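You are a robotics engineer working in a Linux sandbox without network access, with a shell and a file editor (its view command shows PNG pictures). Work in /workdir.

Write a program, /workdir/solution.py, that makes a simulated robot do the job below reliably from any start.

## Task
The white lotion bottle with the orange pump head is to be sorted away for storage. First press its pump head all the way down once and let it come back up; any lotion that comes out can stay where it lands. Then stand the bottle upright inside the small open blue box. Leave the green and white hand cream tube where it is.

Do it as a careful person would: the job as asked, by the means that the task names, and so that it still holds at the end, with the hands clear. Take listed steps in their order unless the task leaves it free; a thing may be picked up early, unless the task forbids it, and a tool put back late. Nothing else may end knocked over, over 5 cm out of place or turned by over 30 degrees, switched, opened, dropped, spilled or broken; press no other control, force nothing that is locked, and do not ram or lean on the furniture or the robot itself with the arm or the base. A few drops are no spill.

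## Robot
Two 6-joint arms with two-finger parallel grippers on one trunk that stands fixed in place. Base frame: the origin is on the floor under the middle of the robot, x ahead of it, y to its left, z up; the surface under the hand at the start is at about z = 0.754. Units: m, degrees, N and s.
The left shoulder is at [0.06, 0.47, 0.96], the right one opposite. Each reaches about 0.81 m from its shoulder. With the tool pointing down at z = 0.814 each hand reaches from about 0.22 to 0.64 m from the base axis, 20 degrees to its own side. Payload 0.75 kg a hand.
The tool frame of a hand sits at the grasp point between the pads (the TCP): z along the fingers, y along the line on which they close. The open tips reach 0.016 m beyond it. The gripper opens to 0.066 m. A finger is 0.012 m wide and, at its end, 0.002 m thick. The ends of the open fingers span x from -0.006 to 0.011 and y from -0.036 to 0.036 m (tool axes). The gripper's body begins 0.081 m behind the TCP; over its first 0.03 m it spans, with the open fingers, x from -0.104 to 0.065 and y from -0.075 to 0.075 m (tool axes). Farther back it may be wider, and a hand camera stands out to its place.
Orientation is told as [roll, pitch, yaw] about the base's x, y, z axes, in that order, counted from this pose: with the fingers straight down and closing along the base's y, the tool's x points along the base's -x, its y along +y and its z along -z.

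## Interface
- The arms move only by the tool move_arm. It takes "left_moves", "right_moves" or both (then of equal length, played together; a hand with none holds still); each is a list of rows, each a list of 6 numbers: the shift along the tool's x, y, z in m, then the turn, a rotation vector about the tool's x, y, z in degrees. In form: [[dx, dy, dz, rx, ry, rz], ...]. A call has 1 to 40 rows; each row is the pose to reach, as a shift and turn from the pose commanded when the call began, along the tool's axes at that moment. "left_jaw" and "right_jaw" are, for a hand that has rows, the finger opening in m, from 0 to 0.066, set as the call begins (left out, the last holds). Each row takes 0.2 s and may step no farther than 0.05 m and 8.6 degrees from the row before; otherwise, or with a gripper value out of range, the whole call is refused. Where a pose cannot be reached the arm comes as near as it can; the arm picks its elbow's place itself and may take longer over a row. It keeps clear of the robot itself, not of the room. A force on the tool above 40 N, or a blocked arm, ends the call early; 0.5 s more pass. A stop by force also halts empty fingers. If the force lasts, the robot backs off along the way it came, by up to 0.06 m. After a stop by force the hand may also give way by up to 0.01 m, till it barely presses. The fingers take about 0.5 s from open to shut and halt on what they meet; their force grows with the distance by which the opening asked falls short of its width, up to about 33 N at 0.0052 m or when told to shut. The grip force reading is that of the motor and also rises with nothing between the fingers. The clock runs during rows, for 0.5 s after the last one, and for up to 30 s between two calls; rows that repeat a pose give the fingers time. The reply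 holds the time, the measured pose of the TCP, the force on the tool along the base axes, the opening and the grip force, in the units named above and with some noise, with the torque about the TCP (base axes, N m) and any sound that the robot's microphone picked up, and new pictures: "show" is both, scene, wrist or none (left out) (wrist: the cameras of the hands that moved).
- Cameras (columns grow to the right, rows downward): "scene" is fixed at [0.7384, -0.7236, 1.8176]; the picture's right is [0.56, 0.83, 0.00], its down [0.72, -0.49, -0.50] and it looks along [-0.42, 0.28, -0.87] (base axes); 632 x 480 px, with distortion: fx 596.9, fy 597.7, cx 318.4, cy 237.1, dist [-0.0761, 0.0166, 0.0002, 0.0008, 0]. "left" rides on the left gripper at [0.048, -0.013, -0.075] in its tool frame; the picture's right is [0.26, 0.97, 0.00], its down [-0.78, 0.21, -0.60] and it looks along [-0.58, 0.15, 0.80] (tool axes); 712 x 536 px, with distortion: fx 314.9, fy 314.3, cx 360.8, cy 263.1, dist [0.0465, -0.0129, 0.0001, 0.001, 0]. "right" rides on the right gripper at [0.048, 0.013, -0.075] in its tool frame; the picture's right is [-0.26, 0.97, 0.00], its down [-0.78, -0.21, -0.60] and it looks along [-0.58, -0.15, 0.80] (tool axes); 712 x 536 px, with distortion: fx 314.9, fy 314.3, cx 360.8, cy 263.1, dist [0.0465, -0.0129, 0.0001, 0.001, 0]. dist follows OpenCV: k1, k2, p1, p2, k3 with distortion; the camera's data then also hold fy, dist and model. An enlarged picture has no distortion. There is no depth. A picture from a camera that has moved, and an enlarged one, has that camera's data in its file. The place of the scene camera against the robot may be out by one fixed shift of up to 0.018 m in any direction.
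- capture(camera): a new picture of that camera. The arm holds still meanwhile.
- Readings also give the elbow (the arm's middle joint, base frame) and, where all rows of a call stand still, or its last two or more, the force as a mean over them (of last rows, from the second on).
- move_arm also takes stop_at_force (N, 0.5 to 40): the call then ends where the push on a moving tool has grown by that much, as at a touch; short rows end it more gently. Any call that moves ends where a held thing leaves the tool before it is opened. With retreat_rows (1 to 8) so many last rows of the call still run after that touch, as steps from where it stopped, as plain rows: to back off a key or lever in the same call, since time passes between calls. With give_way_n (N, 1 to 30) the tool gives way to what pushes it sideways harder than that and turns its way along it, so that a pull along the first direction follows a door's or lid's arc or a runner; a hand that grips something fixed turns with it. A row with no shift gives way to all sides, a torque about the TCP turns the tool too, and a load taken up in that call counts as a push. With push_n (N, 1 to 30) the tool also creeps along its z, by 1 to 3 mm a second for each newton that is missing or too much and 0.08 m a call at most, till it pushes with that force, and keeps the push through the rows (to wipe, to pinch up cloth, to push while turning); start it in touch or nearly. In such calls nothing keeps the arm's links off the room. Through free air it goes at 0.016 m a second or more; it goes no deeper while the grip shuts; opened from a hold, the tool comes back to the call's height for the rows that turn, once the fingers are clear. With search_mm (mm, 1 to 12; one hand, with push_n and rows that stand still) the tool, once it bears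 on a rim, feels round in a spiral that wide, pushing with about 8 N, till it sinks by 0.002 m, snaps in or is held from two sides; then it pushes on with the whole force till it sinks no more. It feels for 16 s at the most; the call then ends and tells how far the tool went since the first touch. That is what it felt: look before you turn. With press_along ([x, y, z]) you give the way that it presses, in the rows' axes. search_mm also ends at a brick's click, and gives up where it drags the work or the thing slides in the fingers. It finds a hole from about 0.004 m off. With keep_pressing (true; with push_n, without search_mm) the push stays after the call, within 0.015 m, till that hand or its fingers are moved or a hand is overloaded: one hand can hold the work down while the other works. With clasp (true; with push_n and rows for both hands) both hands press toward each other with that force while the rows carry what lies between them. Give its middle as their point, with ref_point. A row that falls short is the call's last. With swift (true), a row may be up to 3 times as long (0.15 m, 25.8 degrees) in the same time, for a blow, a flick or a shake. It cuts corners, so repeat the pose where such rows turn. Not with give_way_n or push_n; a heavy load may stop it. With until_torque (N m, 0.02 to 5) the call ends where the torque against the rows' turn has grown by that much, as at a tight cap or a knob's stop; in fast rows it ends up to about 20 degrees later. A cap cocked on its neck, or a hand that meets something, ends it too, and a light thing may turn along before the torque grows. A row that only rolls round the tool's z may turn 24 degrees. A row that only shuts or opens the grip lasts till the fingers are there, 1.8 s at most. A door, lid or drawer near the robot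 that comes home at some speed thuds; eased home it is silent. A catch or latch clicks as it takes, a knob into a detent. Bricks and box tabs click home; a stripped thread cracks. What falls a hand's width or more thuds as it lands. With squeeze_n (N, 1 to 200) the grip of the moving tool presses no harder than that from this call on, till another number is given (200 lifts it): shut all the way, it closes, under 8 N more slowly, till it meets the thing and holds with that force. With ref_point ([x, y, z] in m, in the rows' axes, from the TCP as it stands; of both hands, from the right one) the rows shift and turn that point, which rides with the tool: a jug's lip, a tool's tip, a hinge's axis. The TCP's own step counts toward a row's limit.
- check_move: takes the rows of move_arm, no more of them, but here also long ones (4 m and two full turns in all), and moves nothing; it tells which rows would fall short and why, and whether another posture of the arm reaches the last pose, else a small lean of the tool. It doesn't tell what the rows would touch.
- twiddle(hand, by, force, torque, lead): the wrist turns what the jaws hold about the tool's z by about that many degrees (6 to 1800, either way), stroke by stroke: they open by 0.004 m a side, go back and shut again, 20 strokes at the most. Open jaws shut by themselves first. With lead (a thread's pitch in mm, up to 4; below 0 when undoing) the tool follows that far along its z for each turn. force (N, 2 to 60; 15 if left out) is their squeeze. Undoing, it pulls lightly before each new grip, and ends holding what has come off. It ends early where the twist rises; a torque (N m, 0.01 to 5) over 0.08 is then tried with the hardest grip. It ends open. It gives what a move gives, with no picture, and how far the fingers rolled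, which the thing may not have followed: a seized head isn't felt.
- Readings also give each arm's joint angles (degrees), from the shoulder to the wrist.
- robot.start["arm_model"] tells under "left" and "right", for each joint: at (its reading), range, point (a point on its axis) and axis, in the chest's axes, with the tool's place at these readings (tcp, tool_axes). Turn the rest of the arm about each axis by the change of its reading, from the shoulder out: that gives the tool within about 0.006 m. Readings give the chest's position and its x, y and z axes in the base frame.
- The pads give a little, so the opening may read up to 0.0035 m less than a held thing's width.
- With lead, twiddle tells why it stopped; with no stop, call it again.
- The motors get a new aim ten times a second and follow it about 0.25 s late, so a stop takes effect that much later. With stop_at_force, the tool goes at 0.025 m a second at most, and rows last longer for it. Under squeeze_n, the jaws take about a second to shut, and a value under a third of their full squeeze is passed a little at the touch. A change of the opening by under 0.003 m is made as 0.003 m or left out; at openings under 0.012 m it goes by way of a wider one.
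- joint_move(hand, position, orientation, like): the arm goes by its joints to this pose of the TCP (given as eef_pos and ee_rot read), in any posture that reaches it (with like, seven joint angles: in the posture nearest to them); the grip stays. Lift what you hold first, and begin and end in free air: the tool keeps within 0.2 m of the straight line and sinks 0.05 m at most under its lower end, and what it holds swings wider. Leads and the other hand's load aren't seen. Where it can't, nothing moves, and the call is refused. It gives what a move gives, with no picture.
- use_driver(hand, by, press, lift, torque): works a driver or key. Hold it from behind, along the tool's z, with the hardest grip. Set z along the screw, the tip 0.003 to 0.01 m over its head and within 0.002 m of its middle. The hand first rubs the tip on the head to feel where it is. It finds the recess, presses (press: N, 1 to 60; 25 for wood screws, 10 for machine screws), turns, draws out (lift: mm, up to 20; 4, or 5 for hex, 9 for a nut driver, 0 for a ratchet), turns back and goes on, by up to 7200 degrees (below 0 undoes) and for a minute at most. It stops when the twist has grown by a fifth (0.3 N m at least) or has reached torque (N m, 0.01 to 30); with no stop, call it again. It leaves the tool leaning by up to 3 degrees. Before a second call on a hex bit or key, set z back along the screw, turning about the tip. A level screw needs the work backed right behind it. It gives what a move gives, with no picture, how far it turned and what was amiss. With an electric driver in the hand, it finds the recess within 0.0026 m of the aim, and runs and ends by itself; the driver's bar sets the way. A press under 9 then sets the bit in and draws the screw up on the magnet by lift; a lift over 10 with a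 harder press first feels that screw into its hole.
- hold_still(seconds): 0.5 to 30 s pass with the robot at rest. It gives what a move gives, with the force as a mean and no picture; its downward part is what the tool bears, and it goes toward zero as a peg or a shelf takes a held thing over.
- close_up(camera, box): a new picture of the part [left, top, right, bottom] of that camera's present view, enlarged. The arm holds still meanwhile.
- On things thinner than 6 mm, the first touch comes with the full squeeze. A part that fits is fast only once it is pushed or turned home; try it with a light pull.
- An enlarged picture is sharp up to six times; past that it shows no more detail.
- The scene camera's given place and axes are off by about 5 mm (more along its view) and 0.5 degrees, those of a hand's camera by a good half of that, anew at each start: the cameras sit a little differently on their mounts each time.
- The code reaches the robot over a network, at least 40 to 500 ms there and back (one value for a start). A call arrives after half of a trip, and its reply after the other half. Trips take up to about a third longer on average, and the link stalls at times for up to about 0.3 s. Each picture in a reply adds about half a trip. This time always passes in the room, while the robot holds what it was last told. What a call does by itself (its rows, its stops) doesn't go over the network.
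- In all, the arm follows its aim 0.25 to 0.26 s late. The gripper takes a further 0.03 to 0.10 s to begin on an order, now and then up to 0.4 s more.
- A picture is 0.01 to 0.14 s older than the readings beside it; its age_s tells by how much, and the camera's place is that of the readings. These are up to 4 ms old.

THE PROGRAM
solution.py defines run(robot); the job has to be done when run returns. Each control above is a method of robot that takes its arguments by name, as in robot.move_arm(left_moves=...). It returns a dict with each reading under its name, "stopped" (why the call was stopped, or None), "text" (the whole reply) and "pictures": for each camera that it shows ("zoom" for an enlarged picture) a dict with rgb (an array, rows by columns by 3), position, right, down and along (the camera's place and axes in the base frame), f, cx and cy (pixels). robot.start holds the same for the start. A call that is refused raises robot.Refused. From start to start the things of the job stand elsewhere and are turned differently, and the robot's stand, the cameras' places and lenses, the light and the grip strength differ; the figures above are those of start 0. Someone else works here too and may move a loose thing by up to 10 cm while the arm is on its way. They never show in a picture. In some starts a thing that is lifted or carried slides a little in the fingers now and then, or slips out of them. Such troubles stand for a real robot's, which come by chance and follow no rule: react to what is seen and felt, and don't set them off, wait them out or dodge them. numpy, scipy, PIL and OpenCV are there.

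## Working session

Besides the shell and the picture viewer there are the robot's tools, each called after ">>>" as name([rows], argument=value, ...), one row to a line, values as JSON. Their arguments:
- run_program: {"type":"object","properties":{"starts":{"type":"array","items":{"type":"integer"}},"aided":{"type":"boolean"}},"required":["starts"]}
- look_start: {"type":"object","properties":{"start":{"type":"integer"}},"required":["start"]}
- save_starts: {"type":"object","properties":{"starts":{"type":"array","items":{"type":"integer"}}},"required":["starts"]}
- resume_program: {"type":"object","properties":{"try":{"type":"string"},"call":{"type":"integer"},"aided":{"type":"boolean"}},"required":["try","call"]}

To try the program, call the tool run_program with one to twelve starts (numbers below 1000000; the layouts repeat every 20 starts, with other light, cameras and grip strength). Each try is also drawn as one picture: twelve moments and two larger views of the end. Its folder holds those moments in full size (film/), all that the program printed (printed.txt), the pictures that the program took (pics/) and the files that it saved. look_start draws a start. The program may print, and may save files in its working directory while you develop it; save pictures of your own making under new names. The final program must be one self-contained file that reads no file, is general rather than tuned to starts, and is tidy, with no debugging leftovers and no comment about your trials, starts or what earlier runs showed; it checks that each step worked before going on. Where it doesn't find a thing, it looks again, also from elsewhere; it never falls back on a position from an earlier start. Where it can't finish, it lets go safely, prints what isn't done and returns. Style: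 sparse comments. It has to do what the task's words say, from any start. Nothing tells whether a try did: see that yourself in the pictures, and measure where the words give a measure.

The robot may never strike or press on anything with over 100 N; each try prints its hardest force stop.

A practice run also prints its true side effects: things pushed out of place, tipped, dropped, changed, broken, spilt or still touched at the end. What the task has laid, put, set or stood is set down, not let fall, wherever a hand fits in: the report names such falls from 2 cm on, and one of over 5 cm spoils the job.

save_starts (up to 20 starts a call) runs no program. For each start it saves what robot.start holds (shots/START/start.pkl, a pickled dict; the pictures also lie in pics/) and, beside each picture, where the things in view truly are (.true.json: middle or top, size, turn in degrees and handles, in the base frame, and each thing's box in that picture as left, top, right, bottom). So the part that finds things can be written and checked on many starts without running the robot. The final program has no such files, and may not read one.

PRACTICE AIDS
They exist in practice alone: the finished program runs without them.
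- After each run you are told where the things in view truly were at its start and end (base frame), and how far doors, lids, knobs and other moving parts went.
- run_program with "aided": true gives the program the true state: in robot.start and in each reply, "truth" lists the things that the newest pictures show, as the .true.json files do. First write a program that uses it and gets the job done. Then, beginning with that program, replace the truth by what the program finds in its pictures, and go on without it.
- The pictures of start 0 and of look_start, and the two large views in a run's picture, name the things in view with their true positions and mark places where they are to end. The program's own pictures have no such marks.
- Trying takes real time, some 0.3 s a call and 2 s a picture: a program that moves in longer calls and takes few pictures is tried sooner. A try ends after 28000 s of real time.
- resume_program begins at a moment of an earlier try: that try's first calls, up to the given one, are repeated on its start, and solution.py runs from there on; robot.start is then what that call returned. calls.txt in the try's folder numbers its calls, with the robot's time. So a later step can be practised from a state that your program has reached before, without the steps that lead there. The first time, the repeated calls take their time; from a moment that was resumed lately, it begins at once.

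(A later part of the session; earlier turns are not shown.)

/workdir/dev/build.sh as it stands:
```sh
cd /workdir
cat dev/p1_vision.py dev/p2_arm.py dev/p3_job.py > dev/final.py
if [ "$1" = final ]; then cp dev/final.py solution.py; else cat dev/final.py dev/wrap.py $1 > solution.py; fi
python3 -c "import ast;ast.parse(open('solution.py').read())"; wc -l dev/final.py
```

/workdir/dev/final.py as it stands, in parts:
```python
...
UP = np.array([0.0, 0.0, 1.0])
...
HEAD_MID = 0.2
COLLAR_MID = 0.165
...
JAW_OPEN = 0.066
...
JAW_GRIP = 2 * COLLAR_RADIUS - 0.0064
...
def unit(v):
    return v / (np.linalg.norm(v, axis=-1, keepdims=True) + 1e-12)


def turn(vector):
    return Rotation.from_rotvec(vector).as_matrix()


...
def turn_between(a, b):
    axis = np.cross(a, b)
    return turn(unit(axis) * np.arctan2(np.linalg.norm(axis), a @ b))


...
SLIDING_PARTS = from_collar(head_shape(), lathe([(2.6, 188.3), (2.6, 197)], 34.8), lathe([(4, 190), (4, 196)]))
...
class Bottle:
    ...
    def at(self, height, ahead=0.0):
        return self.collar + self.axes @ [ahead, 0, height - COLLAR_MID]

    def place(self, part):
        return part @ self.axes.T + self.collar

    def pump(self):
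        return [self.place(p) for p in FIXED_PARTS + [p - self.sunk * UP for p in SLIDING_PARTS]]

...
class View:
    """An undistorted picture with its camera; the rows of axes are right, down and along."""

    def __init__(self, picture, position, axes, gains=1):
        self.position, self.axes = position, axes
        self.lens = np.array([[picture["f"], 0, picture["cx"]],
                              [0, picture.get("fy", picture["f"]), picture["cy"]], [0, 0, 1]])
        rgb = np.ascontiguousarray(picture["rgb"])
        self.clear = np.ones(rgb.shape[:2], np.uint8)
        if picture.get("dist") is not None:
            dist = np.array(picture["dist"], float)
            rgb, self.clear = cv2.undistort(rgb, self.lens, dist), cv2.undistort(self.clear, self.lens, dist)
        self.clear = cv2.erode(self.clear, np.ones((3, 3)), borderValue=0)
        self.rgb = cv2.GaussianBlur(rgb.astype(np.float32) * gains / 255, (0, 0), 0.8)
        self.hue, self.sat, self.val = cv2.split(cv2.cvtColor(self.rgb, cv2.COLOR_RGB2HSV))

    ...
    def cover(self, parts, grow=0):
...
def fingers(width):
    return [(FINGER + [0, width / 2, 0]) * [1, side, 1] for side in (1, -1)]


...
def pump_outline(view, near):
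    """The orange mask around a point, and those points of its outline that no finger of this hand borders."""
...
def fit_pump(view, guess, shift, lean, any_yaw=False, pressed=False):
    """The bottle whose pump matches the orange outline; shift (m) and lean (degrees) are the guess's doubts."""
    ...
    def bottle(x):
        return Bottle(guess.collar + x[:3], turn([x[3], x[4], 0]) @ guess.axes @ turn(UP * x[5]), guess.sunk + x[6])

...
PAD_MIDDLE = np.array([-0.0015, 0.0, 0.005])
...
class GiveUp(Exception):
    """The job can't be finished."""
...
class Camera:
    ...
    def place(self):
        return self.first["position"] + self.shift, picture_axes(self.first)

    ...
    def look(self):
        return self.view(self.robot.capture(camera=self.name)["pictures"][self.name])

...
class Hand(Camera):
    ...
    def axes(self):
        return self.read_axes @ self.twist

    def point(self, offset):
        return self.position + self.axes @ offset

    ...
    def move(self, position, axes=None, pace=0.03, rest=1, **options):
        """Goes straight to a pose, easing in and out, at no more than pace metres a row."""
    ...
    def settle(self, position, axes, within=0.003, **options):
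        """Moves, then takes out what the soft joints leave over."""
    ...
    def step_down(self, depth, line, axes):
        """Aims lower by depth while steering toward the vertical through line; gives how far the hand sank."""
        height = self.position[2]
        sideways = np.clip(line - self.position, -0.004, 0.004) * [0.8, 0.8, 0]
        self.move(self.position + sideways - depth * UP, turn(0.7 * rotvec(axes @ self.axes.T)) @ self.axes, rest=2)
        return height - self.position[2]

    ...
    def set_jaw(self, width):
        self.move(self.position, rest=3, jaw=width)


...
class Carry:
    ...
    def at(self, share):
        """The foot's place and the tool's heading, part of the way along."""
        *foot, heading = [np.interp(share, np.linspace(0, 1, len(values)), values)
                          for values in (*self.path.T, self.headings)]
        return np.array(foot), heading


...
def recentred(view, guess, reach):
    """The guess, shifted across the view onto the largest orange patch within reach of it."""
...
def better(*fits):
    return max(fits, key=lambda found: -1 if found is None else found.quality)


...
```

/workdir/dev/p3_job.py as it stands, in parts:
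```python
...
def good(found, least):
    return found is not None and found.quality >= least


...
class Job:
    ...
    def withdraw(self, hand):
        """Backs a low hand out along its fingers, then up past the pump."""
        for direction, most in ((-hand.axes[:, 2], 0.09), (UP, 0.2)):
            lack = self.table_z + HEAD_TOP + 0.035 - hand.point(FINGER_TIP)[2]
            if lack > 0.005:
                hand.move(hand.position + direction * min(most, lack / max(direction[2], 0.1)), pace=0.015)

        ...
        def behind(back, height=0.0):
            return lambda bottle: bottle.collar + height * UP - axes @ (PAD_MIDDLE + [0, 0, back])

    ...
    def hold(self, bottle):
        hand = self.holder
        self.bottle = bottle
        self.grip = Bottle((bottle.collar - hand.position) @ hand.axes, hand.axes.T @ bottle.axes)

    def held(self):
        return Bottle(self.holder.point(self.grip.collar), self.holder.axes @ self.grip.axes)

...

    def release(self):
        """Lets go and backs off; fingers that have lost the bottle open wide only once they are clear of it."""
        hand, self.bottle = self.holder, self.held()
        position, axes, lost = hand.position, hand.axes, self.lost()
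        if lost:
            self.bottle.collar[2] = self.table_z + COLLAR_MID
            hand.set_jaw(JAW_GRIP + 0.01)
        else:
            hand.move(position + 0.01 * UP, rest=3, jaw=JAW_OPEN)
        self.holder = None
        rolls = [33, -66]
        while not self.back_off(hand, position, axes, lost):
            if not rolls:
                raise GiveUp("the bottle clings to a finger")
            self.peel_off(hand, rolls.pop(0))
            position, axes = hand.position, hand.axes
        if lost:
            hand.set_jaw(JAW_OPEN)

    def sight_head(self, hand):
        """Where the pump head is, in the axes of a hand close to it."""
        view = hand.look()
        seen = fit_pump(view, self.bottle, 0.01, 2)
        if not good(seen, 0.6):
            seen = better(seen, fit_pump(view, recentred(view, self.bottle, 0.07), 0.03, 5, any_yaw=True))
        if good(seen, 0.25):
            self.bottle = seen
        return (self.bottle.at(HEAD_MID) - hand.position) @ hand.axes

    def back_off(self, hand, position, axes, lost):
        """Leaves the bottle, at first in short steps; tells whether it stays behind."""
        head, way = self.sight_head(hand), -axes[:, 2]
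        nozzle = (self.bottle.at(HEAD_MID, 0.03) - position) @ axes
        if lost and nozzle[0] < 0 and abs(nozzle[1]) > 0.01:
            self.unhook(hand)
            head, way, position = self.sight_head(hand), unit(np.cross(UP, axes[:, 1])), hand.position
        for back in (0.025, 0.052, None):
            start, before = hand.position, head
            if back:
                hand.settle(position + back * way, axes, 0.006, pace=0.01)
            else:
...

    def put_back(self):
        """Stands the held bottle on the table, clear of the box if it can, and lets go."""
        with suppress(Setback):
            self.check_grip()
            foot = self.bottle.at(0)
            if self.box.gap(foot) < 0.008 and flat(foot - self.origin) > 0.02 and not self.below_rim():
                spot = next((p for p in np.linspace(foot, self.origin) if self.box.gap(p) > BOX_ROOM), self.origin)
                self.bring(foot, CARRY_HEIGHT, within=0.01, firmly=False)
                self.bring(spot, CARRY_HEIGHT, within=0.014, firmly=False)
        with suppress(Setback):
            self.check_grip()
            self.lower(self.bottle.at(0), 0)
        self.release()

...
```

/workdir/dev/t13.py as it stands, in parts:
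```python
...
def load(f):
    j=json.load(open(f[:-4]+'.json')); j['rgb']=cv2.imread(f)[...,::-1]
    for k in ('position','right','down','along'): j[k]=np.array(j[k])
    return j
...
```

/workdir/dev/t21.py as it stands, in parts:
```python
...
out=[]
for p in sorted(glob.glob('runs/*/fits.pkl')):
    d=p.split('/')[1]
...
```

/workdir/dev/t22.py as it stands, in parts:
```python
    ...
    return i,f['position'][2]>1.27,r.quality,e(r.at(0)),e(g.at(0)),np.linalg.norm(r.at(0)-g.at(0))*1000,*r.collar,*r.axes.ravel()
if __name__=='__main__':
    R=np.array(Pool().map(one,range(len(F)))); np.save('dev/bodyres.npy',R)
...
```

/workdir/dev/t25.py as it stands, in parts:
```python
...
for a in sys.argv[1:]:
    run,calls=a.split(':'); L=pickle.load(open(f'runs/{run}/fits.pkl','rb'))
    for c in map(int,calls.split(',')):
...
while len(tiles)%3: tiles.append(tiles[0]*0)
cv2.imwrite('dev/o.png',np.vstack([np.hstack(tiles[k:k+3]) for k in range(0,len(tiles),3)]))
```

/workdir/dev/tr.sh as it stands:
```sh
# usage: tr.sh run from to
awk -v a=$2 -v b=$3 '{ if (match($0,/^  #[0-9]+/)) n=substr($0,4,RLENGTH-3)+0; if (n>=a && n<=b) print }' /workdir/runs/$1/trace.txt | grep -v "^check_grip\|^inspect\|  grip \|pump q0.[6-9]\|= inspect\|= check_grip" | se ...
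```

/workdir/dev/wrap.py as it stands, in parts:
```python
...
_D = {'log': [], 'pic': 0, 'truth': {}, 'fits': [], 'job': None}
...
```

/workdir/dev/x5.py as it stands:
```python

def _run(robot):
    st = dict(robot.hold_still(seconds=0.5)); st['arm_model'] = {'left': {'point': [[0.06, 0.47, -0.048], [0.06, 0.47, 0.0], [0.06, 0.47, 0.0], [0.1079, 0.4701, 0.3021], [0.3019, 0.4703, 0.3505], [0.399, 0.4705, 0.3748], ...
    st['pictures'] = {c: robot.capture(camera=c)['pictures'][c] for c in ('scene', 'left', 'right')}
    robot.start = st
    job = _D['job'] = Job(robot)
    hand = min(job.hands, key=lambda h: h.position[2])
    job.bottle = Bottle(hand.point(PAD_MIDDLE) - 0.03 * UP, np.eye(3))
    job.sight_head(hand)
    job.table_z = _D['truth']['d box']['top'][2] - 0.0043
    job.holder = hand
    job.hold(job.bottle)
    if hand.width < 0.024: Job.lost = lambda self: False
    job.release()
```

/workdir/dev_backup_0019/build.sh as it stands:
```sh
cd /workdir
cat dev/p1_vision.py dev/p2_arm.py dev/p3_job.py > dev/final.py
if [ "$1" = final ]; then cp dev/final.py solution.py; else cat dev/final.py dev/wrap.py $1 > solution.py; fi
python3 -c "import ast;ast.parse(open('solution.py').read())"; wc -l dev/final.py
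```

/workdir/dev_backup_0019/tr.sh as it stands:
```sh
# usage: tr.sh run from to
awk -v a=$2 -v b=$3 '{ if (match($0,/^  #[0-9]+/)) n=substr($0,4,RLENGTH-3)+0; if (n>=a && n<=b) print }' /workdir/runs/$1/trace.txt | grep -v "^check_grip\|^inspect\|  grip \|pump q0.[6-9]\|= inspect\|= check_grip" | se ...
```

```bash
cd /workdir && grep " pump " runs/063_start47707/trace.txt | head -14 | sed 's/  */ /g' | cut -c1-120; cat > dev/t26.py <<'EOF'
import sys,pickle,numpy as np,cv2
sys.path.insert(0,'dev')
from final import *
tiles=[]
for a in sys.argv[1:]:
    run,calls=a.split(':'); L=pickle.load(open(f'runs/{run}/fits.pkl','rb'))
    for c in map(int,calls.split(',')):
      for f in [f for f in L if f['call']==c and f['kind']=='pump'][:1]:
        v=View(f['picture'],f['position'],f['axes']); v.clear=np.unpackbits(f['clear'])[:v.clear.size].reshape(v.clear.shape)
        g=Bottle(**f['a'][0]); r=fit_pump(v,g,*f['a'][1:],**f['k']); m,px=pump_outline(v,g.at(0.185))
        im=(np.clip(v.rgb/np.percentile(v.rgb,99),0,1)**.6*255).astype(np.uint8)[...,::-1].copy(); im[v.clear==0]//=2
        for b,col in ((g,(0,200,0)),(r,(0,0,255))):
            if b: cv2.drawContours(im,cv2.findContours(v.cover(b.pump()).astype(np.uint8),cv2.RETR_EXTERNAL,cv2.CHAIN_APPROX_NONE)[0],-1,col,1)
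        for p in px: cv2.circle(im,(int(p[0]),int(p[1])),1,(255,0,0),-1)
        h,w=im.shape[:2]; im=cv2.resize(im[int(h*.1):int(h*.7),int(w*.2):int(w*.75)],(520,420))[::-1,::-1].copy()
        cv2.putText(im,f'{run} #{c} q{r.quality if r else 0:.2f}',(5,20),0,.6,(0,0,255),2); tiles.append(im)
while len(tiles)%3: tiles.append(tiles[0]*0)
cv2.imwrite('dev/o.png',np.vstack([np.hstack(tiles[k:k+3]) for k in range(0,len(tiles),3)]))
EOF
python3 dev/t26.py 063_start47707:7,9,11
```

```text
 #5 pump q0.61 [518.6 4. 939.2] lean 5.8 sunk 0.0 err [10.7 -5.9 -3.4]
 #7 pump q0.05 [489.8 -8.2 932.9] lean 11.7 sunk 0.0 err [-19.8 -15.2 -9.8]
 #7 pump q0.07 [485.8 -9.6 934.2] lean 23.3 sunk 0.0 err [-23.8 -16.6 -8.5]
 #9 pump q0.06 [470.6 -13.6 945.5] lean 9.2 sunk 0.0 err [-17.3 -14.9 -9.6]
 #9 pump q0.07 [464.9 -15.2 946.7] lean 24.4 sunk 0.0 err [-22.9 -16.4 -8.4]
 #11 pump q0.54 [475. -17.4 958.4] lean 7.3 sunk -0.0 err [ 9. -5.2 -3.1]
 #11 pump q0.06 [440.7 -29. 953.1] lean 25.4 sunk 0.0 err [-25.3 -16.8 -8.4]
 #13 pump q0.48 [434.3 -34.8 981.8] lean 5.9 sunk -0.0 err [ 9.4 -5. -2.9]
 #13 pump q0.54 [434.6 -34.7 981.5] lean 5.6 sunk -0.0 err [ 9.6 -4.9 -3.1]
 #15 pump q0.64 [433.4 -50.2 981.8] lean 5.1 sunk -0.0 err [ 5. -6.7 -0.3]
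 #20 pump None 
 #20 pump q0.93 [444.8 -62.7 924. ] lean 2.9 sunk -0.0 err [ 5.5 -7.9 0.8]
 #24 pump q0.71 [446.4 -67.5 924. ] lean 2.2 sunk 0.0 err [ 5.9 -8.9 0.8]
 #29 pump q0.91 [441.2 -75.8 922.3] lean 2.2 sunk 0.0 err [ 5.2 -9.8 0.5]
```

View /workdir/dev/o.png

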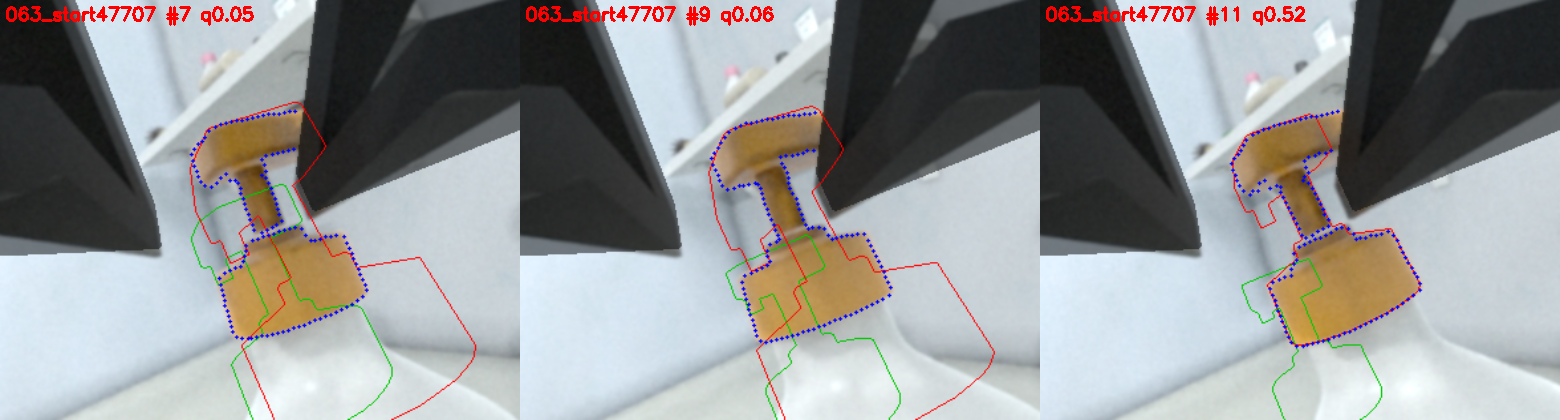

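```bash
cd /workdir && cat > dev/t27.py <<'EOF'
import sys,pickle,glob,numpy as np,cv2
from multiprocessing import Pool
sys.path.insert(0,'dev')
from final import *
cv2.setNumThreads(1)
F=[]
for p in sorted(glob.glob('runs/*/fits.pkl')):
    d=p.split('/')[1]
    if d[:3] not in ('043','045','053','058','059','060','061','062','063','064'): continue
    for f in pickle.load(open(p,'rb')):
        if f['kind']=='pump' and len(f['a'])==3 and np.isscalar(f['a'][1]) and f['a'][1:]==[0.01,2] and 'ottle' in f['truth']: F.append(dict(f,run=d[:3]))
def one(i):
    f=F[i]; v=View(f['picture'],f['position'],f['axes']); v.clear=np.unpackbits(f['clear'])[:v.clear.size].reshape(v.clear.shape)
    g=Bottle(**f['a'][0]); yaw=f['truth']['ottle']['yaw']+180
    g=replace(g,axes=turn_between(UP,g.axes[:,2])@turn(UP*np.radians(yaw+10)))
    c=recentred(v,g,0.07)
    R=[fit_pump(v,g,0.01,2),fit_pump(v,c,0.03,5,any_yaw=True),fit_pump(v,c,0.005,4),fit_pump(v,c,0.01,4),fit_pump(v,c,0.008,4,any_yaw=True)]
    return [r.quality if r else 0 for r in R]
if __name__=='__main__':
    Q=np.array(Pool().map(one,range(len(F)))); print(len(F))
    for name,c in (('now',[0,1]),('+.005',[0,1,2]),('+.01',[0,1,3]),('0,4',[0,4]),('3,1',[3,1]),('2,1',[2,1]),('all',range(5))):
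        b=Q[:,c].max(1); print(name,(b<.25).sum(),(b<.5).sum(),(b<Q.max(1)-.1).sum())
    for f,q in zip(F,Q):
        if q[:2].max()<q.max()-.1 or q.max()<.25: print(f['run'],f['call'],q.round(2))
EOF
time python3 dev/t27.py
```

```text
99
now 10 10 8
+.005 6 7 2
+.01 8 9 7
0,4 8 9 7
3,1 29 30 29
2,1 15 17 18
all 5 6 0
053 177 [0.51 0.13 0.68 0.13 0.51]
053 214 [0.57 0.09 0.68 0.06 0.48]
058 89 [0.07 0.06 0.09 0.34 0.45]
058 91 [0.14 0.16 0.18 0.17 0.17]
059 19 [0.12 0.08 0.05 0.06 0.06]
059 25 [0. 0. 0. 0. 0.]
059 27 [0. 0. 0. 0. 0.]
060 7 [0.03 0.06 0.65 0.03 0.04]
060 12 [0.52 0.06 0.67 0.03 0.49]
062 23 [0.25 0.13 0.13 0.14 0.14]
063 7 [0.03 0.06 0.55 0.03 0.04]
063 9 [0.02 0.07 0.73 0.03 0.15]
063 11 [0.03 0.06 0.47 0.62 0.62]
real	0m38.558s
user	1m10.920s
sys	0m0.342s
```

```bash
cd /workdir && python3 - <<'EOF'
p='dev/t27.py'; s=open(p).read()
a=s.index("    R=[fit_pump"); b=s.index("    return [r.quality")
s=s[:a]+'''    def two(sh,**k):
        r=fit_pump(v,c,sh,4,**k)
        return r and better(r,fit_pump(v,r,0.005,3))
    R=[fit_pump(v,g,0.01,2),fit_pump(v,c,0.03,5,any_yaw=True),fit_pump(v,c,0.005,4),fit_pump(v,c,0.003,4),fit_pump(v,c,0.002,4),two(0.002),fit_pump(v,c,0.003,4,any_yaw=True)]
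'''+s[b:]
a=s.index("    for name,c in"); b=s.index("        b=Q[:,c]")
s=s[:a]+"    for name,c in (('now',[0,1]),('+.005',[0,1,2]),('+.003',[0,1,3]),('+.002',[0,1,4]),('+two',[0,1,5]),('+.003any',[0,1,6]),('all',range(7))):\n"+s[b:]
open(p,'w').write(s)
EOF
time python3 dev/t27.py
```

```text
99
now 10 10 7
+.005 6 7 1
+.003 7 8 3
+.002 7 8 6
+two 6 7 4
+.003any 7 7 2
all 6 7 0
053 177 [0.51 0.13 0.68 0.69 0.14 0.21 0.69]
053 214 [0.57 0.09 0.68 0.68 0.32 0.57 0.68]
058 89 [0.07 0.06 0.09 0.02 0.03 0.09 0.06]
058 91 [0.14 0.16 0.18 0.17 0.13 0.13 0.17]
059 19 [0.12 0.08 0.05 0.05 0.06 0.06 0.06]
059 25 [0. 0. 0. 0. 0. 0. 0.]
059 27 [0. 0. 0. 0. 0. 0. 0.]
060 7 [0.03 0.06 0.65 0.5  0.54 0.63 0.65]
060 12 [0.52 0.06 0.67 0.67 0.59 0.67 0.53]
062 23 [0.25 0.13 0.13 0.14 0.14 0.14 0.14]
063 7 [0.03 0.06 0.55 0.69 0.58 0.58 0.69]
063 9 [0.02 0.07 0.73 0.57 0.42 0.52 0.72]
063 11 [0.03 0.06 0.47 0.13 0.08 0.47 0.14]
real	0m48.456s
user	1m30.665s
sys	0m0.211s
```

```bash
cd /workdir && python3 - <<'EOF'
p='dev/p3_job.py'; s=open(p).read()
a=s.index("    def release(self):"); b=s.index("    def put_back(self):")
s=s[:a]+'''    def release(self):
        """Lets go and backs off; fingers that have lost the bottle open wide only once they are clear of it."""
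        hand, self.bottle = self.holder, self.held()
        position, axes, lost = hand.position, hand.axes, self.lost()
        if lost:
            self.bottle.collar[2] = self.table_z + COLLAR_MID
            hand.set_jaw(JAW_GRIP + 0.01)
        else:
            hand.move(position + 0.01 * UP, rest=3, jaw=JAW_OPEN)
        rolls = [33, -66]
        try:
            while not self.back_off(position, axes, lost):
                if not rolls:
                    raise GiveUp("the bottle clings to a finger")
                self.peel_off(rolls.pop(0))
                position, axes = hand.position, hand.axes
        finally:
            self.holder = None
        if lost:
            hand.set_jaw(JAW_OPEN)

    def sight_head(self):
        """Where the pump head is, in the axes of the hand that leaves it."""
        view = self.holder.look()
        seen = fit_pump(view, self.bottle, 0.01, 2)
        if not good(seen, 0.6):
            centred = recentred(view, self.bottle, 0.07)
            seen = better(seen, fit_pump(view, self.held(), 0.005, 4), fit_pump(view, centred, 0.005, 4),
                          fit_pump(view, centred, 0.03, 5, any_yaw=True))
        self.hold(seen if good(seen, 0.25) else self.bottle)
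        return self.grip.at(HEAD_MID)

    def back_off(self, position, axes, lost):
        """Leaves the bottle, at first in short steps; tells whether it stays behind."""
        hand, head, way = self.holder, self.sight_head(), -axes[:, 2]
        nozzle = self.grip.at(HEAD_MID, 0.03)
        if lost and nozzle[0] < 0 and abs(nozzle[1]) > 0.01:
            self.unhook()
            head, way, position = self.sight_head(), unit(np.cross(UP, axes[:, 1])), hand.position
        for back in (0.025, 0.052, None):
            start, before = hand.position, head
            if back:
                hand.settle(position + back * way, axes, 0.006, pace=0.01)
            else:
                self.withdraw(hand)
            head = self.sight_head()
            if np.linalg.norm(head - before) < 0.5 * np.linalg.norm(hand.position - start) - 0.003:
                return False
        return True

    def unhook(self):
        """Lowers a finger that the nozzle may hang on till the bottle stands."""
        hand = self.holder
        start, axes = hand.position, hand.axes
        depth = np.clip(self.bottle.at(0)[2] - self.table_z, 0, 0.06) + 0.004
        for _ in range(16):
            if start[2] - hand.position[2] > depth or hand.force[2] > 4:
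                break
            hand.step_down(0.008, start, axes)

    def peel_off(self, roll):
        """Rolls a finger off the head that clings to it, with the bottle's foot just over the table."""
        hand = self.holder
        hand.set_jaw(JAW_OPEN)
        side = self.sight_head()[1]
        away = np.sign(np.sign(side) * JAW_OPEN / 2 - side) * hand.axes[:, 1]
        swing, pad = turn(np.radians(roll) * unit(np.cross(away, UP))), self.bottle.at(HEAD_MID) + 0.011 * away
        lift = self.table_z + 0.008 - self.bottle.at(0)[2]
        hand.settle(hand.position + lift * UP, hand.axes, 0.006, pace=0.012)
        pad[2] += lift
        hand.move(pad + swing @ (hand.position - pad), swing @ hand.axes)
        hand.move(hand.position + 0.014 * swing @ away)

'''+s[b:]
open(p,'w').write(s)
p='dev/x5.py'; s=open(p).read()
a=s.index("    job.bottle = Bottle("); b=s.index("    if hand.width < 0.024")
s=s[:a]+'''    job.table_z = _D['truth']['d box']['top'][2] - 0.0043
    job.holder = hand
    job.hold(Bottle(hand.point(PAD_MIDDLE), turn(UP * np.radians(_D['truth']['ottle']['yaw'] + 190))))
'''+s[b:]
s=s.replace("hand.width < 0.024","hand.width < 0.02")
open(p,'w').write(s)
EOF
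sh dev/build.sh dev/x5.py
```

```text
1316 dev/final.py
```

>>> resume_program(try="058_start47707", call=224, aided=true)

```text
start 47707: the program ran to its end; ended at 352 s after 48 calls; force stops 0; side effects: none; picture: runs/065_start47707/film.png
truly, at the start (base frame, m): body lotion pump bottle pump middle [0.432, 0.136, 0.955], slid to -0.0 (shut 0.0, open 0.013); body lotion pump bottle middle [0.432, 0.146, 0.845], turned 90.0 degrees; card box top [0.63, -0.065, 0.761], turned -162.0 degrees; hand cream tube middle [0.412, 0.291, 0.827], turned -44.0 degrees
truly, at the end (base frame, m): body lotion pump bottle pump middle [0.502, -0.055, 0.955], slid to -0.0 (shut 0.0, open 0.013); body lotion pump bottle middle [0.499, -0.045, 0.845], turned 111.0 degrees; card box top [0.63, -0.065, 0.761], turned -162.0 degrees; hand cream tube middle [0.412, 0.291, 0.827], turned -44.0 degrees; gift box middle [0.63, -0.065, 0.783], turned -162.0 degrees
truly, parts that move: body lotion pump bottle pump slides from 0 (shut) to 13 (open) mm: -0 at the start, -0 to -0 on the way, -0 at the end; binder clip jaw turns from 0 (shut) to 40 (open) degrees: -0 at the start, -0 to -0 on the way, -0 at the end
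maxF 20 cpu 4 peels 2 presses 0 presslean 11.5 lean 11.5 later sunk 0.0 rim None final [-131.    20.    -4.3]
```

```bash
cd /workdir && cat > dev/ts.sh <<'EOF'
sh /workdir/dev/tr.sh $1 $2 $3 | grep -v "^mount\|pump\|box q\|body q\|^!! [^c]" | sed 's/\] \[[^]]*\] F/] F/; s/ [0-9.]* j[-0-9,]*//' | cut -c1-125
EOF
sh dev/ts.sh $(ls runs | tail -1) 1 40; sh dev/build.sh
```

```text
 #5 287.8 r 4 [503.3 2.8 969.1] F [ 0.3 -1.8 -11.9] w 0.0361 fb [-121.9 48.4 17.6] | [509.7 5.4 942.1] lean 7.7
back_off 
 #7 290.6 r 3 [504.1 4.1 972.2] F [ 3.4 4.4 -7.4] w 0.0361 fb [-115.3 37.4 21.1] | [511.7 4.6 943.9] lean 11.3
 #8 292.1 r 3 [504.1 4.3 972.2] F [ 5.4 9.2 -3.4] w 0.0361 fb [-116.3 37.3 21.2] | [510.7 5.1 943.9] lean 11.5
 #9 293.6 r 3 [502.4 2.2 966.7] F [ 0.3 -0.9 -4.3] w 0.0361 fb [-117.3 37.3 15.4] | [509.7 3.5 938.4] lean 11.0
 #10 295.1 r 3 [502.8 3. 968.7] F [-0.9 -3.4 0.7] w 0.0361 fb [-121.1 42.1 16.8] | [509.6 4.5 940.5] lean 9.6
 #11 296.6 r 3 [503. 1.7 959. ] F [-4.1 -4.5 -1.5] w 0.0361 fb [-121.9 41.8 7.7] | [509.7 3.4 931.5] lean 9.3
 #12 298.1 r 3 [503.2 2.8 952.3] F [-3.1 -3.5 0.8] w 0.0361 fb [-124.9 45.8 0.4] | [508.9 5.2 924.5] lean 8.6
 #13 299.6 r 3 [504.1 4.2 951.7] F [-1.6 -2. 4.5] w 0.0361 fb [-122.7 43.8 0.7] | [510.3 5.4 924.5] lean 9.3
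 #15 302.2 r 5 [485.6 -4.1 949.2] F [11.2 10.9 1.7] w 0.0361 fb [-124.1 44.3 -0.3] | [491.4 -2.5 924.1] lean 8.1
peel_off 
 #17 304.7 r 4 [483.6 -3.1 948.4] F [10. 10.3 1.7] w 0.0661 fb [-126.6 42.6 -2.4] | [495.1 -14.1 923.2] lean 4.1
 #19 306.8 r 2 [481.6 -3.2 946.5] F [ 5.8 10.7 -3.4] w 0.0661 fb [-126.9 44. -3.7] | [504.7 -21. 922.2] lean 0.5
 #20 308.1 r 2 [480.4 -1.6 946.6] F [ 3.3 8.2 -4.3] w 0.0658 fb [-126. 44. -4.3] | [504. -21. 921.7] lean 0.0
 #21 309.4 r 2 [483. -3.6 948.9] F [ 5.1 8.7 -4.4] w 0.0661 fb [-125.9 43.9 -3.7] | [505.7 -20.4 922.2] lean 0.6
 #22 312.2 r 9 [488.2 -20.6 944.8] F [ -6. -12.9 0.3] w 0.0655 fb [-121.7 32.3 4.9] | [513.6 -29.7 930.7] lean 2.1
 #23 313.5 r 2 [492.5 -28.2 938.1] F [ 7.7 16.6 -8.3] w 0.0658 fb [-130.8 19.5 -0.9] | [515.3 -37.1 924.1] lean 6.3
back_off 
 #25 315.8 r 3 [492.5 -28.2 938.2] F [ 5.5 11.2 -4.6] w 0.0658 fb [-130.8 19.5 -0.9] | [515.3 -37.1 924.1] lean 6.3
 #26 317.4 r 3 [492.5 -28.2 938.2] F [ 2.3 3. -1.9] w 0.0658 fb [-130.8 19.5 -0.9] | [515.3 -37.1 924.1] lean 6.3
 #27 318.9 r 3 [492.6 -28. 938.2] F [ 0.3 -0.2 4.4] w 0.0658 fb [-130.8 19.5 -0.9] | [515.3 -37.1 924.1] lean 6.3
 #29 321.7 r 5 [473.9 -37. 925.4] F [10.3 13.3 -3.5] w 0.0661 fb [-131.6 19.9 -3.1] | [492.3 -46.7 922.7] lean 2.2
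 #30 323.2 r 3 [469.7 -38.9 926.1] F [ 9.9 15. -7.8] w 0.0661 fb [-130.7 19.7 -2.5] | [489.4 -48.3 923.2] lean 3.6
 #31 324.7 r 3 [467.8 -37.4 935.1] F [ 3.3 5.1 -7.6] w 0.0661 fb [-131. 20. -4.3] | [499. -45. 921.7] lean 0.0
peel_off 
 #33 327.2 r 4 [467.8 -37.4 935.1] F [ 3. 5.8 -6.9] w 0.0661 fb [-131. 20. -4.3] | [499. -45. 921.7] lean 0.0
 #35 329.7 r 3 [466.9 -37.9 942.7] F [-0.1 -1.1 -7.2] w 0.0661 fb [-131. 20. -4.3] | [499. -45. 921.7] lean 0.0
 #36 333.9 r 16 [474.1 -55.3 958.6] F [-0.3 1.1 4.6] w 0.0661 fb [-131.9 19.9 -3.7] | [501.9 -46.7 922.2] lean 1.4
 #37 335.3 r 2 [474.1 -57.2 945.9] F [0.8 3.1 5.7] w 0.0658 fb [-131. 20. -4.3] | [499. -45. 921.7] lean 0.0
back_off 
 #39 338.0 r 5 [452.7 -57.9 934.5] F [ 4.3 7.2 -1.3] w 0.0661 fb [-131. 20. -4.3] | [499. -45. 921.7] lean 0.0
 #40 339.3 r 2 [448.6 -56.2 934.6] F [ 6.3 10.8 -6.3] w 0.0661 fb [-131. 20. -4.3] | [499. -45. 921.7] lean 0.0
1316 dev/final.py
```

```bash
cd /workdir && sed -i 's/> depth or hand.force\[2\] > 4:/> depth or hand.force[2] > 6.5:/' dev/p3_job.py && sh dev/build.sh && grep -l "slipped\|slid in" runs/*/printed.txt | sed 's/.*start//; s/\/.*//' | sort -n | uniq -c | tr '\n' ' ' | sed 's/  */ /g'
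```

```text
1316 dev/final.py
 3 3 1 4 1 5 1 8 1 10 1 19 3 46 2 52 1 63 1 117 2 119 1 242 2 389 1 434 1 5303 2 9707 2 19616 1 37707 1 38808 1 39909 1 42202 3 47707 1 412371 1 527814 1 962785 
```

>>> run_program(starts=[47707,9707,19616,42202,242,46], aided=true)

```text
start 47707: the program ran to its end; ended at 281 s after 222 calls; force stops 0; side effects: none; picture: runs/066_start47707/film.png
truly, at the start (base frame, m): body lotion pump bottle pump middle [0.432, 0.136, 0.955], slid to -0.0 (shut 0.0, open 0.013); body lotion pump bottle middle [0.432, 0.146, 0.845], turned 90.0 degrees; card box top [0.63, -0.065, 0.761], turned -162.0 degrees; hand cream tube middle [0.412, 0.291, 0.827], turned -44.0 degrees
truly, at the end (base frame, m): body lotion pump bottle pump middle [0.624, -0.073, 0.959], slid to -0.0 (shut 0.0, open 0.013); body lotion pump bottle middle [0.629, -0.064, 0.849], turned 62.0 degrees; hand cream tube middle [0.412, 0.291, 0.827], turned -44.0 degrees
truly, parts that move: body lotion pump bottle pump slides from 0 (shut) to 13 (open) mm: -0 at the start, -0 to 13 on the way, -0 at the end; binder clip jaw turns from 0 (shut) to 40 (open) degrees: -0 at the start, -0 to -0 on the way, -0 at the end
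Trying again: the bottle slipped out of the fingers
maxF 34 cpu 18 peels 0 presses 1 presslean 1.4 lean 4.3 later sunk 0.0 rim [3. 1.] final [-1.   1.  -0.3]

start 9707: the program ran to its end; ended at 208 s after 183 calls; force stops 0; side effects: none; picture: runs/066_start9707/film.png
truly, at the start (base frame, m): body lotion pump bottle pump middle [0.432, 0.136, 0.953], slid to -0.0 (shut 0.0, open 0.013); body lotion pump bottle middle [0.432, 0.146, 0.843], turned 90.0 degrees; card box top [0.63, -0.065, 0.759], turned -162.0 degrees; hand cream tube middle [0.412, 0.291, 0.825], turned -44.0 degrees
truly, at the end (base frame, m): body lotion pump bottle pump middle [0.623, -0.072, 0.957], slid to -0.0 (shut 0.0, open 0.013); body lotion pump bottle middle [0.627, -0.063, 0.847], turned 65.0 degrees; hand cream tube middle [0.412, 0.291, 0.825], turned -44.0 degrees
truly, parts that move: body lotion pump bottle pump slides from 0 (shut) to 13 (open) mm: -0 at the start, -0 to 13 on the way, -0 at the end; binder clip jaw turns from 0 (shut) to 40 (open) degrees: -0 at the start, -0 to -0 on the way, -0 at the end
maxF 33 cpu 15 peels 0 presses 1 presslean 0.8 lean 2.4 later sunk 0.0 rim [-1.   2.1] final [-3.   2.  -0.3]

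start 19616: the program ran to its end; ended at 178 s after 135 calls; force stops 0; side effects: none; picture: runs/066_start19616/film.png
truly, at the start (base frame, m): body lotion pump bottle pump middle [0.466, -0.014, 0.946], slid to -0.0 (shut 0.0, open 0.013); body lotion pump bottle middle [0.475, -0.013, 0.836], turned 10.0 degrees; card box top [0.621, -0.194, 0.751], turned 102.0 degrees; hand cream tube middle [0.314, 0.111, 0.817], turned -45.0 degrees
truly, at the end (base frame, m): body lotion pump bottle pump middle [0.61, -0.198, 0.95], slid to -0.0 (shut 0.0, open 0.013); body lotion pump bottle middle [0.62, -0.198, 0.84], turned -2.0 degrees; card box top [0.621, -0.194, 0.752], turned 103.0 degrees; hand cream tube middle [0.314, 0.111, 0.817], turned -45.0 degrees
truly, parts that move: body lotion pump bottle pump slides from 0 (shut) to 13 (open) mm: -0 at the start, -0 to 13 on the way, -0 at the end; binder clip jaw turns from 0 (shut) to 40 (open) degrees: -0 at the start, -0 to -0 on the way, -0 at the end
maxF 32 cpu 12 peels 0 presses 1 presslean 2.5 lean 3.1 later sunk 0.0 rim [ 0.9 -1.3] final [-1.  -4.  -0.8]

start 42202: the program ran to its end; ended at 206 s after 198 calls; force stops 0; side effects: none; picture: runs/066_start42202/film.png
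truly, at the start (base frame, m): body lotion pump bottle pump middle [0.414, -0.23, 0.952], slid to -0.0 (shut 0.0, open 0.013); body lotion pump bottle middle [0.415, -0.221, 0.842], turned 89.0 degrees; card box top [0.295, -0.48, 0.758], turned -122.0 degrees; gift box middle [0.295, -0.48, 0.78], turned -122.0 degrees
truly, at the end (base frame, m): body lotion pump bottle pump middle [0.285, -0.482, 0.956], slid to -0.0 (shut 0.0, open 0.013); body lotion pump bottle middle [0.295, -0.481, 0.846], turned 9.0 degrees; gift box middle [0.295, -0.48, 0.78], turned -122.0 degrees
truly, parts that move: body lotion pump bottle pump slides from 0 (shut) to 13 (open) mm: -0 at the start, -0 to 13 on the way, -0 at the end
Trying again: the bottle slipped out of the fingers
Trying again: the bottle slipped out of the fingers
maxF 35 cpu 14 peels 1 presses 1 presslean 1.2 lean 13.5 later sunk 0.0 rim [-0.1 -2.1] final [ 0.  -1.  -0.3]

start 242: the program ran to its end; ended at 233 s after 238 calls; force stops 0; side effects: none; picture: runs/066_start242/film.png
truly, at the start (base frame, m): body lotion pump bottle pump middle [0.456, 0.13, 0.943], slid to -0.0 (shut 0.0, open 0.013); body lotion pump bottle middle [0.449, 0.137, 0.834], turned 134.0 degrees; card box top [0.548, -0.131, 0.749], turned -77.0 degrees; hand cream tube middle [0.311, 0.255, 0.815], turned -51.0 degrees; gift box middle [0.548, -0.131, 0.771], turned -77.0 degrees
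truly, at the end (base frame, m): body lotion pump bottle pump middle [0.555, -0.139, 0.947], slid to -0.0 (shut 0.0, open 0.013); body lotion pump bottle middle [0.548, -0.131, 0.838], turned 131.0 degrees; card box top [0.548, -0.131, 0.749], turned -77.0 degrees; hand cream tube middle [0.311, 0.255, 0.815], turned -51.0 degrees
truly, parts that move: body lotion pump bottle pump slides from 0 (shut) to 13 (open) mm: -0 at the start, -0 to 13 on the way, -0 at the end; binder clip jaw turns from 0 (shut) to 40 (open) degrees: -0 at the start, -0 to -0 on the way, -0 at the end
Trying again: the bottle slipped out of the fingers
maxF 36 cpu 19 peels 1 presses 1 presslean 1.2 lean 13.4 later sunk 2.4 rim [1.8 0.9] final [0.  0.  0.2]

start 46: the program ran to its end; ended at 160 s after 130 calls; force stops 0; side effects: none; picture: runs/066_start46/film.png
truly, at the start (base frame, m): body lotion pump bottle pump middle [0.387, 0.109, 0.952], slid to -0.0 (shut 0.0, open 0.013); body lotion pump bottle middle [0.395, 0.115, 0.842], turned 40.0 degrees; card box top [0.495, -0.061, 0.758], turned -11.0 degrees; hand cream tube middle [0.27, 0.118, 0.824], turned -45.0 degrees; gift box middle [0.495, -0.061, 0.78], turned -11.0 degrees
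truly, at the end (base frame, m): body lotion pump bottle pump middle [0.492, -0.067, 0.956], slid to -0.0 (shut 0.0, open 0.013); body lotion pump bottle middle [0.498, -0.06, 0.846], turned 51.0 degrees; card box top [0.495, -0.061, 0.758], turned -11.0 degrees; hand cream tube middle [0.27, 0.118, 0.824], turned -45.0 degrees
truly, parts that move: body lotion pump bottle pump slides from 0 (shut) to 13 (open) mm: -0 at the start, -0 to 13 on the way, -0 at the end; binder clip jaw turns from 0 (shut) to 40 (open) degrees: -0 at the start, -0 to -0 on the way, -0 at the end
maxF 32 cpu 10 peels 0 presses 1 presslean 1.4 lean 2.6 later sunk 0.0 rim [ 1.3 -2.7] final [ 3.   1.  -0.3]
```

```bash
cd /workdir && for r in 066_start42202 066_start242; do echo == $r; grep "^take" runs/$r/trace.txt; n=$(awk '{ if (match($0,/^  #[0-9]+/)) n=substr($0,4,RLENGTH-3)+0; if ($1=="peel_off") {print n; exit} }' runs/$r/trace.txt); sh dev/ts.sh $r $((n-11)) $((n+20)) | grep -v "^!!" | sed 's/ fb \[[^]]*\]//'; done
```

```text
== 066_start42202
take right tilt 5 heads [85.3 17.6] cost 1.2
take right tilt 5 heads [84.1 17.6] cost 1.7
take right tilt 5 heads [82.2 17.4] cost 1.7
 #66 70.8 r 6 [ 410.8 -222.7 938.2] F [ -4.2 -3.2 -11.4] w 0.0324 | [ 410.6 -222.7 931.2] lean 2.1
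bring 
 #68 72.3 r 2 [ 415. -220.6 940.1] F [ 9.3 5.3 -8.9] w 0.0324 | [ 414.7 -220.3 933.2] lean 0.8
locate_box 
 = locate_box collar err [-0.4 0.7 3.1] foot err [-1.7 0.3 3.1] FUSED [ 0.9 -0.2]
bring 
 #72 76.0 r 7 [ 393.3 -266.6 953.8] F [-0.6 -0.1 -0.5] w 0.0265 STOP7 held thing left the tool; the comma fb [108.9 235. -3.7
put_back
release
 #73 77.8 r 4 [ 393.3 -266.5 953.8] F [-0.9 0.2 -0.7] w 0.0356 | [ 404.4 -247. 918.7] lean 0.2
back_off 
 #75 79.9 r 5 [ 390.4 -269.7 963.7] F [ -0.4 0.6 -13.7] w 0.0354 | [ 403. -254.5 925.6] lean 8.1
 #76 81.2 r 3 [ 391.6 -269.9 974.2] F [ 1.1 1.1 -14.4] w 0.0354 | [ 404.7 -255.5 935.5] lean 10.0
peel_off 
 #78 83.3 r 4 [ 391.3 -270. 975.3] F [ 4.6 3.2 -10.6] w 0.0656 | [ 420.8 -259.2 936.3] lean 12.5
 #80 85.0 r 3 [ 394.2 -268.3 971.9] F [11. 6.6 -0.5] w 0.0653 | [ 419.3 -256.6 934.5] lean 9.7
 #81 86.1 r 2 [ 391.6 -269.7 967.9] F [6.7 4. 0. ] w 0.0656 | [ 421.6 -259.5 928.8] lean 13.4
 #82 88.6 r 9 [ 395.4 -271.8 946.5] F [12.1 9.7 -0.4] w 0.0656 | [ 423.2 -266.8 921.2] lean 13.5
 #83 89.7 r 2 [ 403.6 -275.2 952.8] F [-1.7 -1.9 -8. ] w 0.0656 | [ 431.1 -275.2 921.5] lean 9.7
back_off 
 #85 91.8 r 5 [ 390.3 -274.9 971.4] F [ 2.9 1.2 -9.4] w 0.0656 | [ 457. -294. 918.7] lean 0.0
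 #87 94.1 r 6 [ 374.6 -272.9 996.3] F [ 3.6 0.9 -8.9] w 0.0656 | [ 457. -294. 918.7] lean 0.0
 #89 96.0 r 3 [ 365.1 -273.1 1008.9] F [ 3.2 0.6 -9.8] w 0.0656 | [ 457. -294. 918.7] lean 0.0
 #91 97.9 r 4 [ 365.1 -273. 1009.3] F [ 3.6 0.8 -9.6] w 0.0656 | [ 457. -294. 918.7] lean 0.0
stand_by left 
 #92 99.4 l 4 [ 197.3 201.2 1111.3] F [ 0.9 -4.8 -2.7] w 0.0659 | [ 457. -294. 918.7] lean 0.0
stand_by right 
 #93 102.9 r 14 [ 260.7 -381.7 1117.2] F [ 3.1 -0.2 -7.5] w 0.0656 | [ 457. -294. 918.7] lean 0.0
find_bottle
store_bottle
locate_box 
 = locate_box collar err [-0.5 1.1 3.7] foot err [-0.5 1.1 3.7] FUSED [-0.3 -1. ]
stand_by left 
== 066_start242
take left tilt 45 heads [-60. -47.] cost 0.4
take left tilt 45 heads [-56.7 -45.6] cost 0.5
take right tilt 55 heads [25.5 15.2] cost 0.9
 #86 84.5 l 3 [469.2 98.1 965. ] F [ 3.9 -4.1 5.7] w 0.0364 | [481.5 90.6 912.3] lean 13.4
 #87 85.7 l 3 [468.1 100.1 957.5] F [ 2.7 -1.4 6.4] w 0.0364 | [457. 120. 910.2] lean 0.0
 #88 87.0 l 3 [468.7 99.7 948.9] F [-1.2 -0.9 5.5] w 0.0364 | [457. 120. 910.2] lean 0.0
 #90 89.0 l 5 [453.7 118.6 932.6] F [ 14.3 -10.7 -1.9] w 0.0364 | [450.7 126.7 911.2] lean 3.2
 #91 90.3 l 3 [454.1 121.2 939.8] F [ 14.4 -11.4 -7.3] w 0.0364 | [456.3 120. 910.2] lean 0.5
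 #92 91.4 l 2 [453.9 121.8 942.7] F [ 11.7 -11.6 -9.1] w 0.0364 | [459.5 121.1 912.1] lean 6.5
 #93 92.4 l 2 [453.8 121.1 947.4] F [ 11.6 -7.9 -10.3] w 0.0364 | [459.1 120.7 917.1] lean 6.2
 #95 94.4 l 5 [440.2 141.6 951.9] F [ 15.2 -11.7 -7.1] w 0.0364 | [445.1 140.7 921.2] lean 5.9
peel_off 
 #97 96.4 l 4 [440. 142.5 952.1] F [15.6 -9.7 -6.1] w 0.0661 | [457.8 152.8 921.6] lean 7.8
 #99 97.7 l 2 [439.5 142.4 951.7] F [ 13.8 -10.6 -5.9] w 0.0661 | [459. 153.7 920.4] lean 11.1
 #100 99.6 l 9 [446.7 146.2 950.4] F [12.4 -8.1 -2.6] w 0.0661 | [471.7 141.1 911.2] lean 3.8
 #101 100.7 l 2 [450.6 151.4 952.8] F [-3.3 -0.4 -9.3] w 0.0661 | [481.2 149. 910.2] lean 0.8
back_off 
 #103 102.2 l 3 [452.4 150.3 956. ] F [ 0.8 -1.1 -3.8] w 0.0661 | [479. 150. 910.2] lean 0.0
 #104 103.5 l 3 [452.8 150.6 956.3] F [ 3.9 -2.4 5.4] w 0.0661 | [479. 150. 910.2] lean 0.0
 #105 104.8 l 3 [452.1 151. 952. ] F [ 2.5 -1.3 3.8] w 0.0661 | [479. 150. 910.2] lean 0.0
 #106 106.0 l 3 [452.1 150.9 949.2] F [5.3 0.2 8.7] w 0.0661 | [479. 150. 910.4] lean 0.0 sunk 2.4
 #108 108.0 l 5 [435.7 172. 929.3] F [ 11.9 -10.3 -5.4] w 0.0661 | [479. 151. 910.2] lean 0.0
 #109 109.3 l 3 [436.9 173. 944.5] F [13.4 -8.9 -2.9] w 0.0661 | [479. 151. 910.2] lean 0.0
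 #111 111.3 l 5 [423.1 192.4 950.7] F [11.8 -9. -2.4] w 0.0661 | [479. 151. 910.2] lean 0.0
 #113 114.0 l 9 [ 376.1 233.2 1004.7] F [11.4 -7.5 -2.2] w 0.0661 | [479. 151. 910.2] lean 0.0
 #115 115.8 l 4 [ 376.1 233.2 1004.7] F [11.9 -9.2 -0.9] w 0.0661 | [479. 151. 910.2] lean 0.0
stand_by left 
 #116 118.2 l 9 [ 234.8 340.2 1104.4] F [ 2.1 0.5 -9.7] w 0.0661 | [479. 151. 910.2] lean 0.0
stand_by right 
```

```bash
cd /workdir && cp dev/p3_job.py dev/p3_job_v5.py && python3 - <<'EOF'
p='dev/p3_job.py'; s=open(p).read()
a=s.index("    def release(self):"); b=s.index("    def sight_head(self):")
s=s[:a]+'''    def release(self):
        hand, self.bottle = self.holder, self.held()
        position, axes, lost = hand.position, hand.axes, self.lost()
        hand.move(position + (-0.008 if lost else 0.01) * UP, rest=3, jaw=JAW_OPEN)
        rolls = [33, -66]
        try:
            if lost:
                self.bottle.collar[2] = self.table_z + COLLAR_MID
                self.unhook()
                position = hand.position
            while not self.back_off(position, axes):
                if not rolls:
                    raise GiveUp("the bottle clings to a finger")
                self.peel_off(rolls.pop(0))
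                position, axes = hand.position, hand.axes
        finally:
            self.holder = None

'''+s[b:]
a=s.index("    def back_off(self"); b=s.index("    def peel_off(self")
s=s[:a]+'''    def unhook(self):
        """After a slip, lowers a bottle that hangs on a finger and brings its head midway between the fingers."""
        hand = self.holder
        start, axes = hand.position, hand.axes
        self.sight_head()
        across = self.grip.place(SLIDING_PARTS[0])[:, 1]
        if abs(across).max() > JAW_OPEN / 2 - 0.003:
            depth = np.clip(self.bottle.at(0)[2] - self.table_z, 0, 0.06) + 0.006
            for _ in range(16):
                if start[2] - hand.position[2] > depth or hand.force[2] > 6.5:
                    break
                hand.step_down(0.008, start, axes)
        aside = np.clip((across.min() + across.max()) / 2, -0.025, 0.025)
        hand.move(hand.position + aside * axes[:, 1], pace=0.01)

    def back_off(self, position, axes):
        """Leaves the bottle, at first in short steps; tells whether it stays behind."""
        hand, head = self.holder, self.sight_head()
        for back in (0.025, 0.052, None):
            start, before = hand.position, head
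            if back:
                hand.settle(position - back * axes[:, 2], axes, 0.006, pace=0.01)
            else:
                self.withdraw(hand)
            head = self.sight_head()
            if np.linalg.norm(head - before) < 0.5 * np.linalg.norm(hand.position - start) - 0.003:
                return False
        return True

'''+s[b:]
open(p,'w').write(s)
EOF
sh dev/build.sh dev/x5.py; for r in runs/0[4-6]*/trace.txt; do awk -v r=$r '{ if (match($0,/^  #[0-9]+/)) n=substr($0,4,RLENGTH-3)+0; if ($0 ~ /^!! check_grip.*slipped/ && n!=m) {m=n; split(r,a,"/"); printf "%s:%d ", a[2], n} }' $r; done
```

```text
1314 dev/final.py
042_start19616:83 042_start3:82 042_start52:111 042_start9707:72 042_start9707:112 046_start389:75 046_start434:85 046_start434:115 046_start46:82 050_start39909:79 050_start39909:111 053_start47707:140 053_start47707:170 053_start47707:209 058_start47707:36 058_start47707:79 066_start242:83 066_start42202:72 066_start42202:118 066_start47707:137 
```

>>> resume_program(try="066_start42202", call=72, aided=true)

```text
start 42202: the program ran to its end; ended at 89 s after 15 calls; force stops 0; side effects: none; picture: runs/067_start42202/film.png
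truly, at the start (base frame, m): body lotion pump bottle pump middle [0.414, -0.23, 0.952], slid to -0.0 (shut 0.0, open 0.013); body lotion pump bottle middle [0.415, -0.221, 0.842], turned 89.0 degrees; card box top [0.295, -0.48, 0.758], turned -122.0 degrees; gift box middle [0.295, -0.48, 0.78], turned -122.0 degrees
truly, at the end (base frame, m): body lotion pump bottle pump middle [0.405, -0.258, 0.952], slid to -0.0 (shut 0.0, open 0.013); body lotion pump bottle middle [0.405, -0.248, 0.842], turned 87.0 degrees; card box top [0.295, -0.48, 0.758], turned -122.0 degrees; hand cream tube middle [0.4, -0.039, 0.824], turned -96.0 degrees; gift box middle [0.295, -0.48, 0.78], turned -122.0 degrees; binder clip middle [0.487, -0.682, 1.152], turned -16.0 degrees
truly, parts that move: body lotion pump bottle pump slides from 0 (shut) to 13 (open) mm: -0 at the start, -0 to 13 on the way, -0 at the end
maxF 14 cpu 1 peels 0 presses 0 presslean 0.0 lean 0.0 later sunk 0.0 rim None final [110.  232.   -4.3]
```

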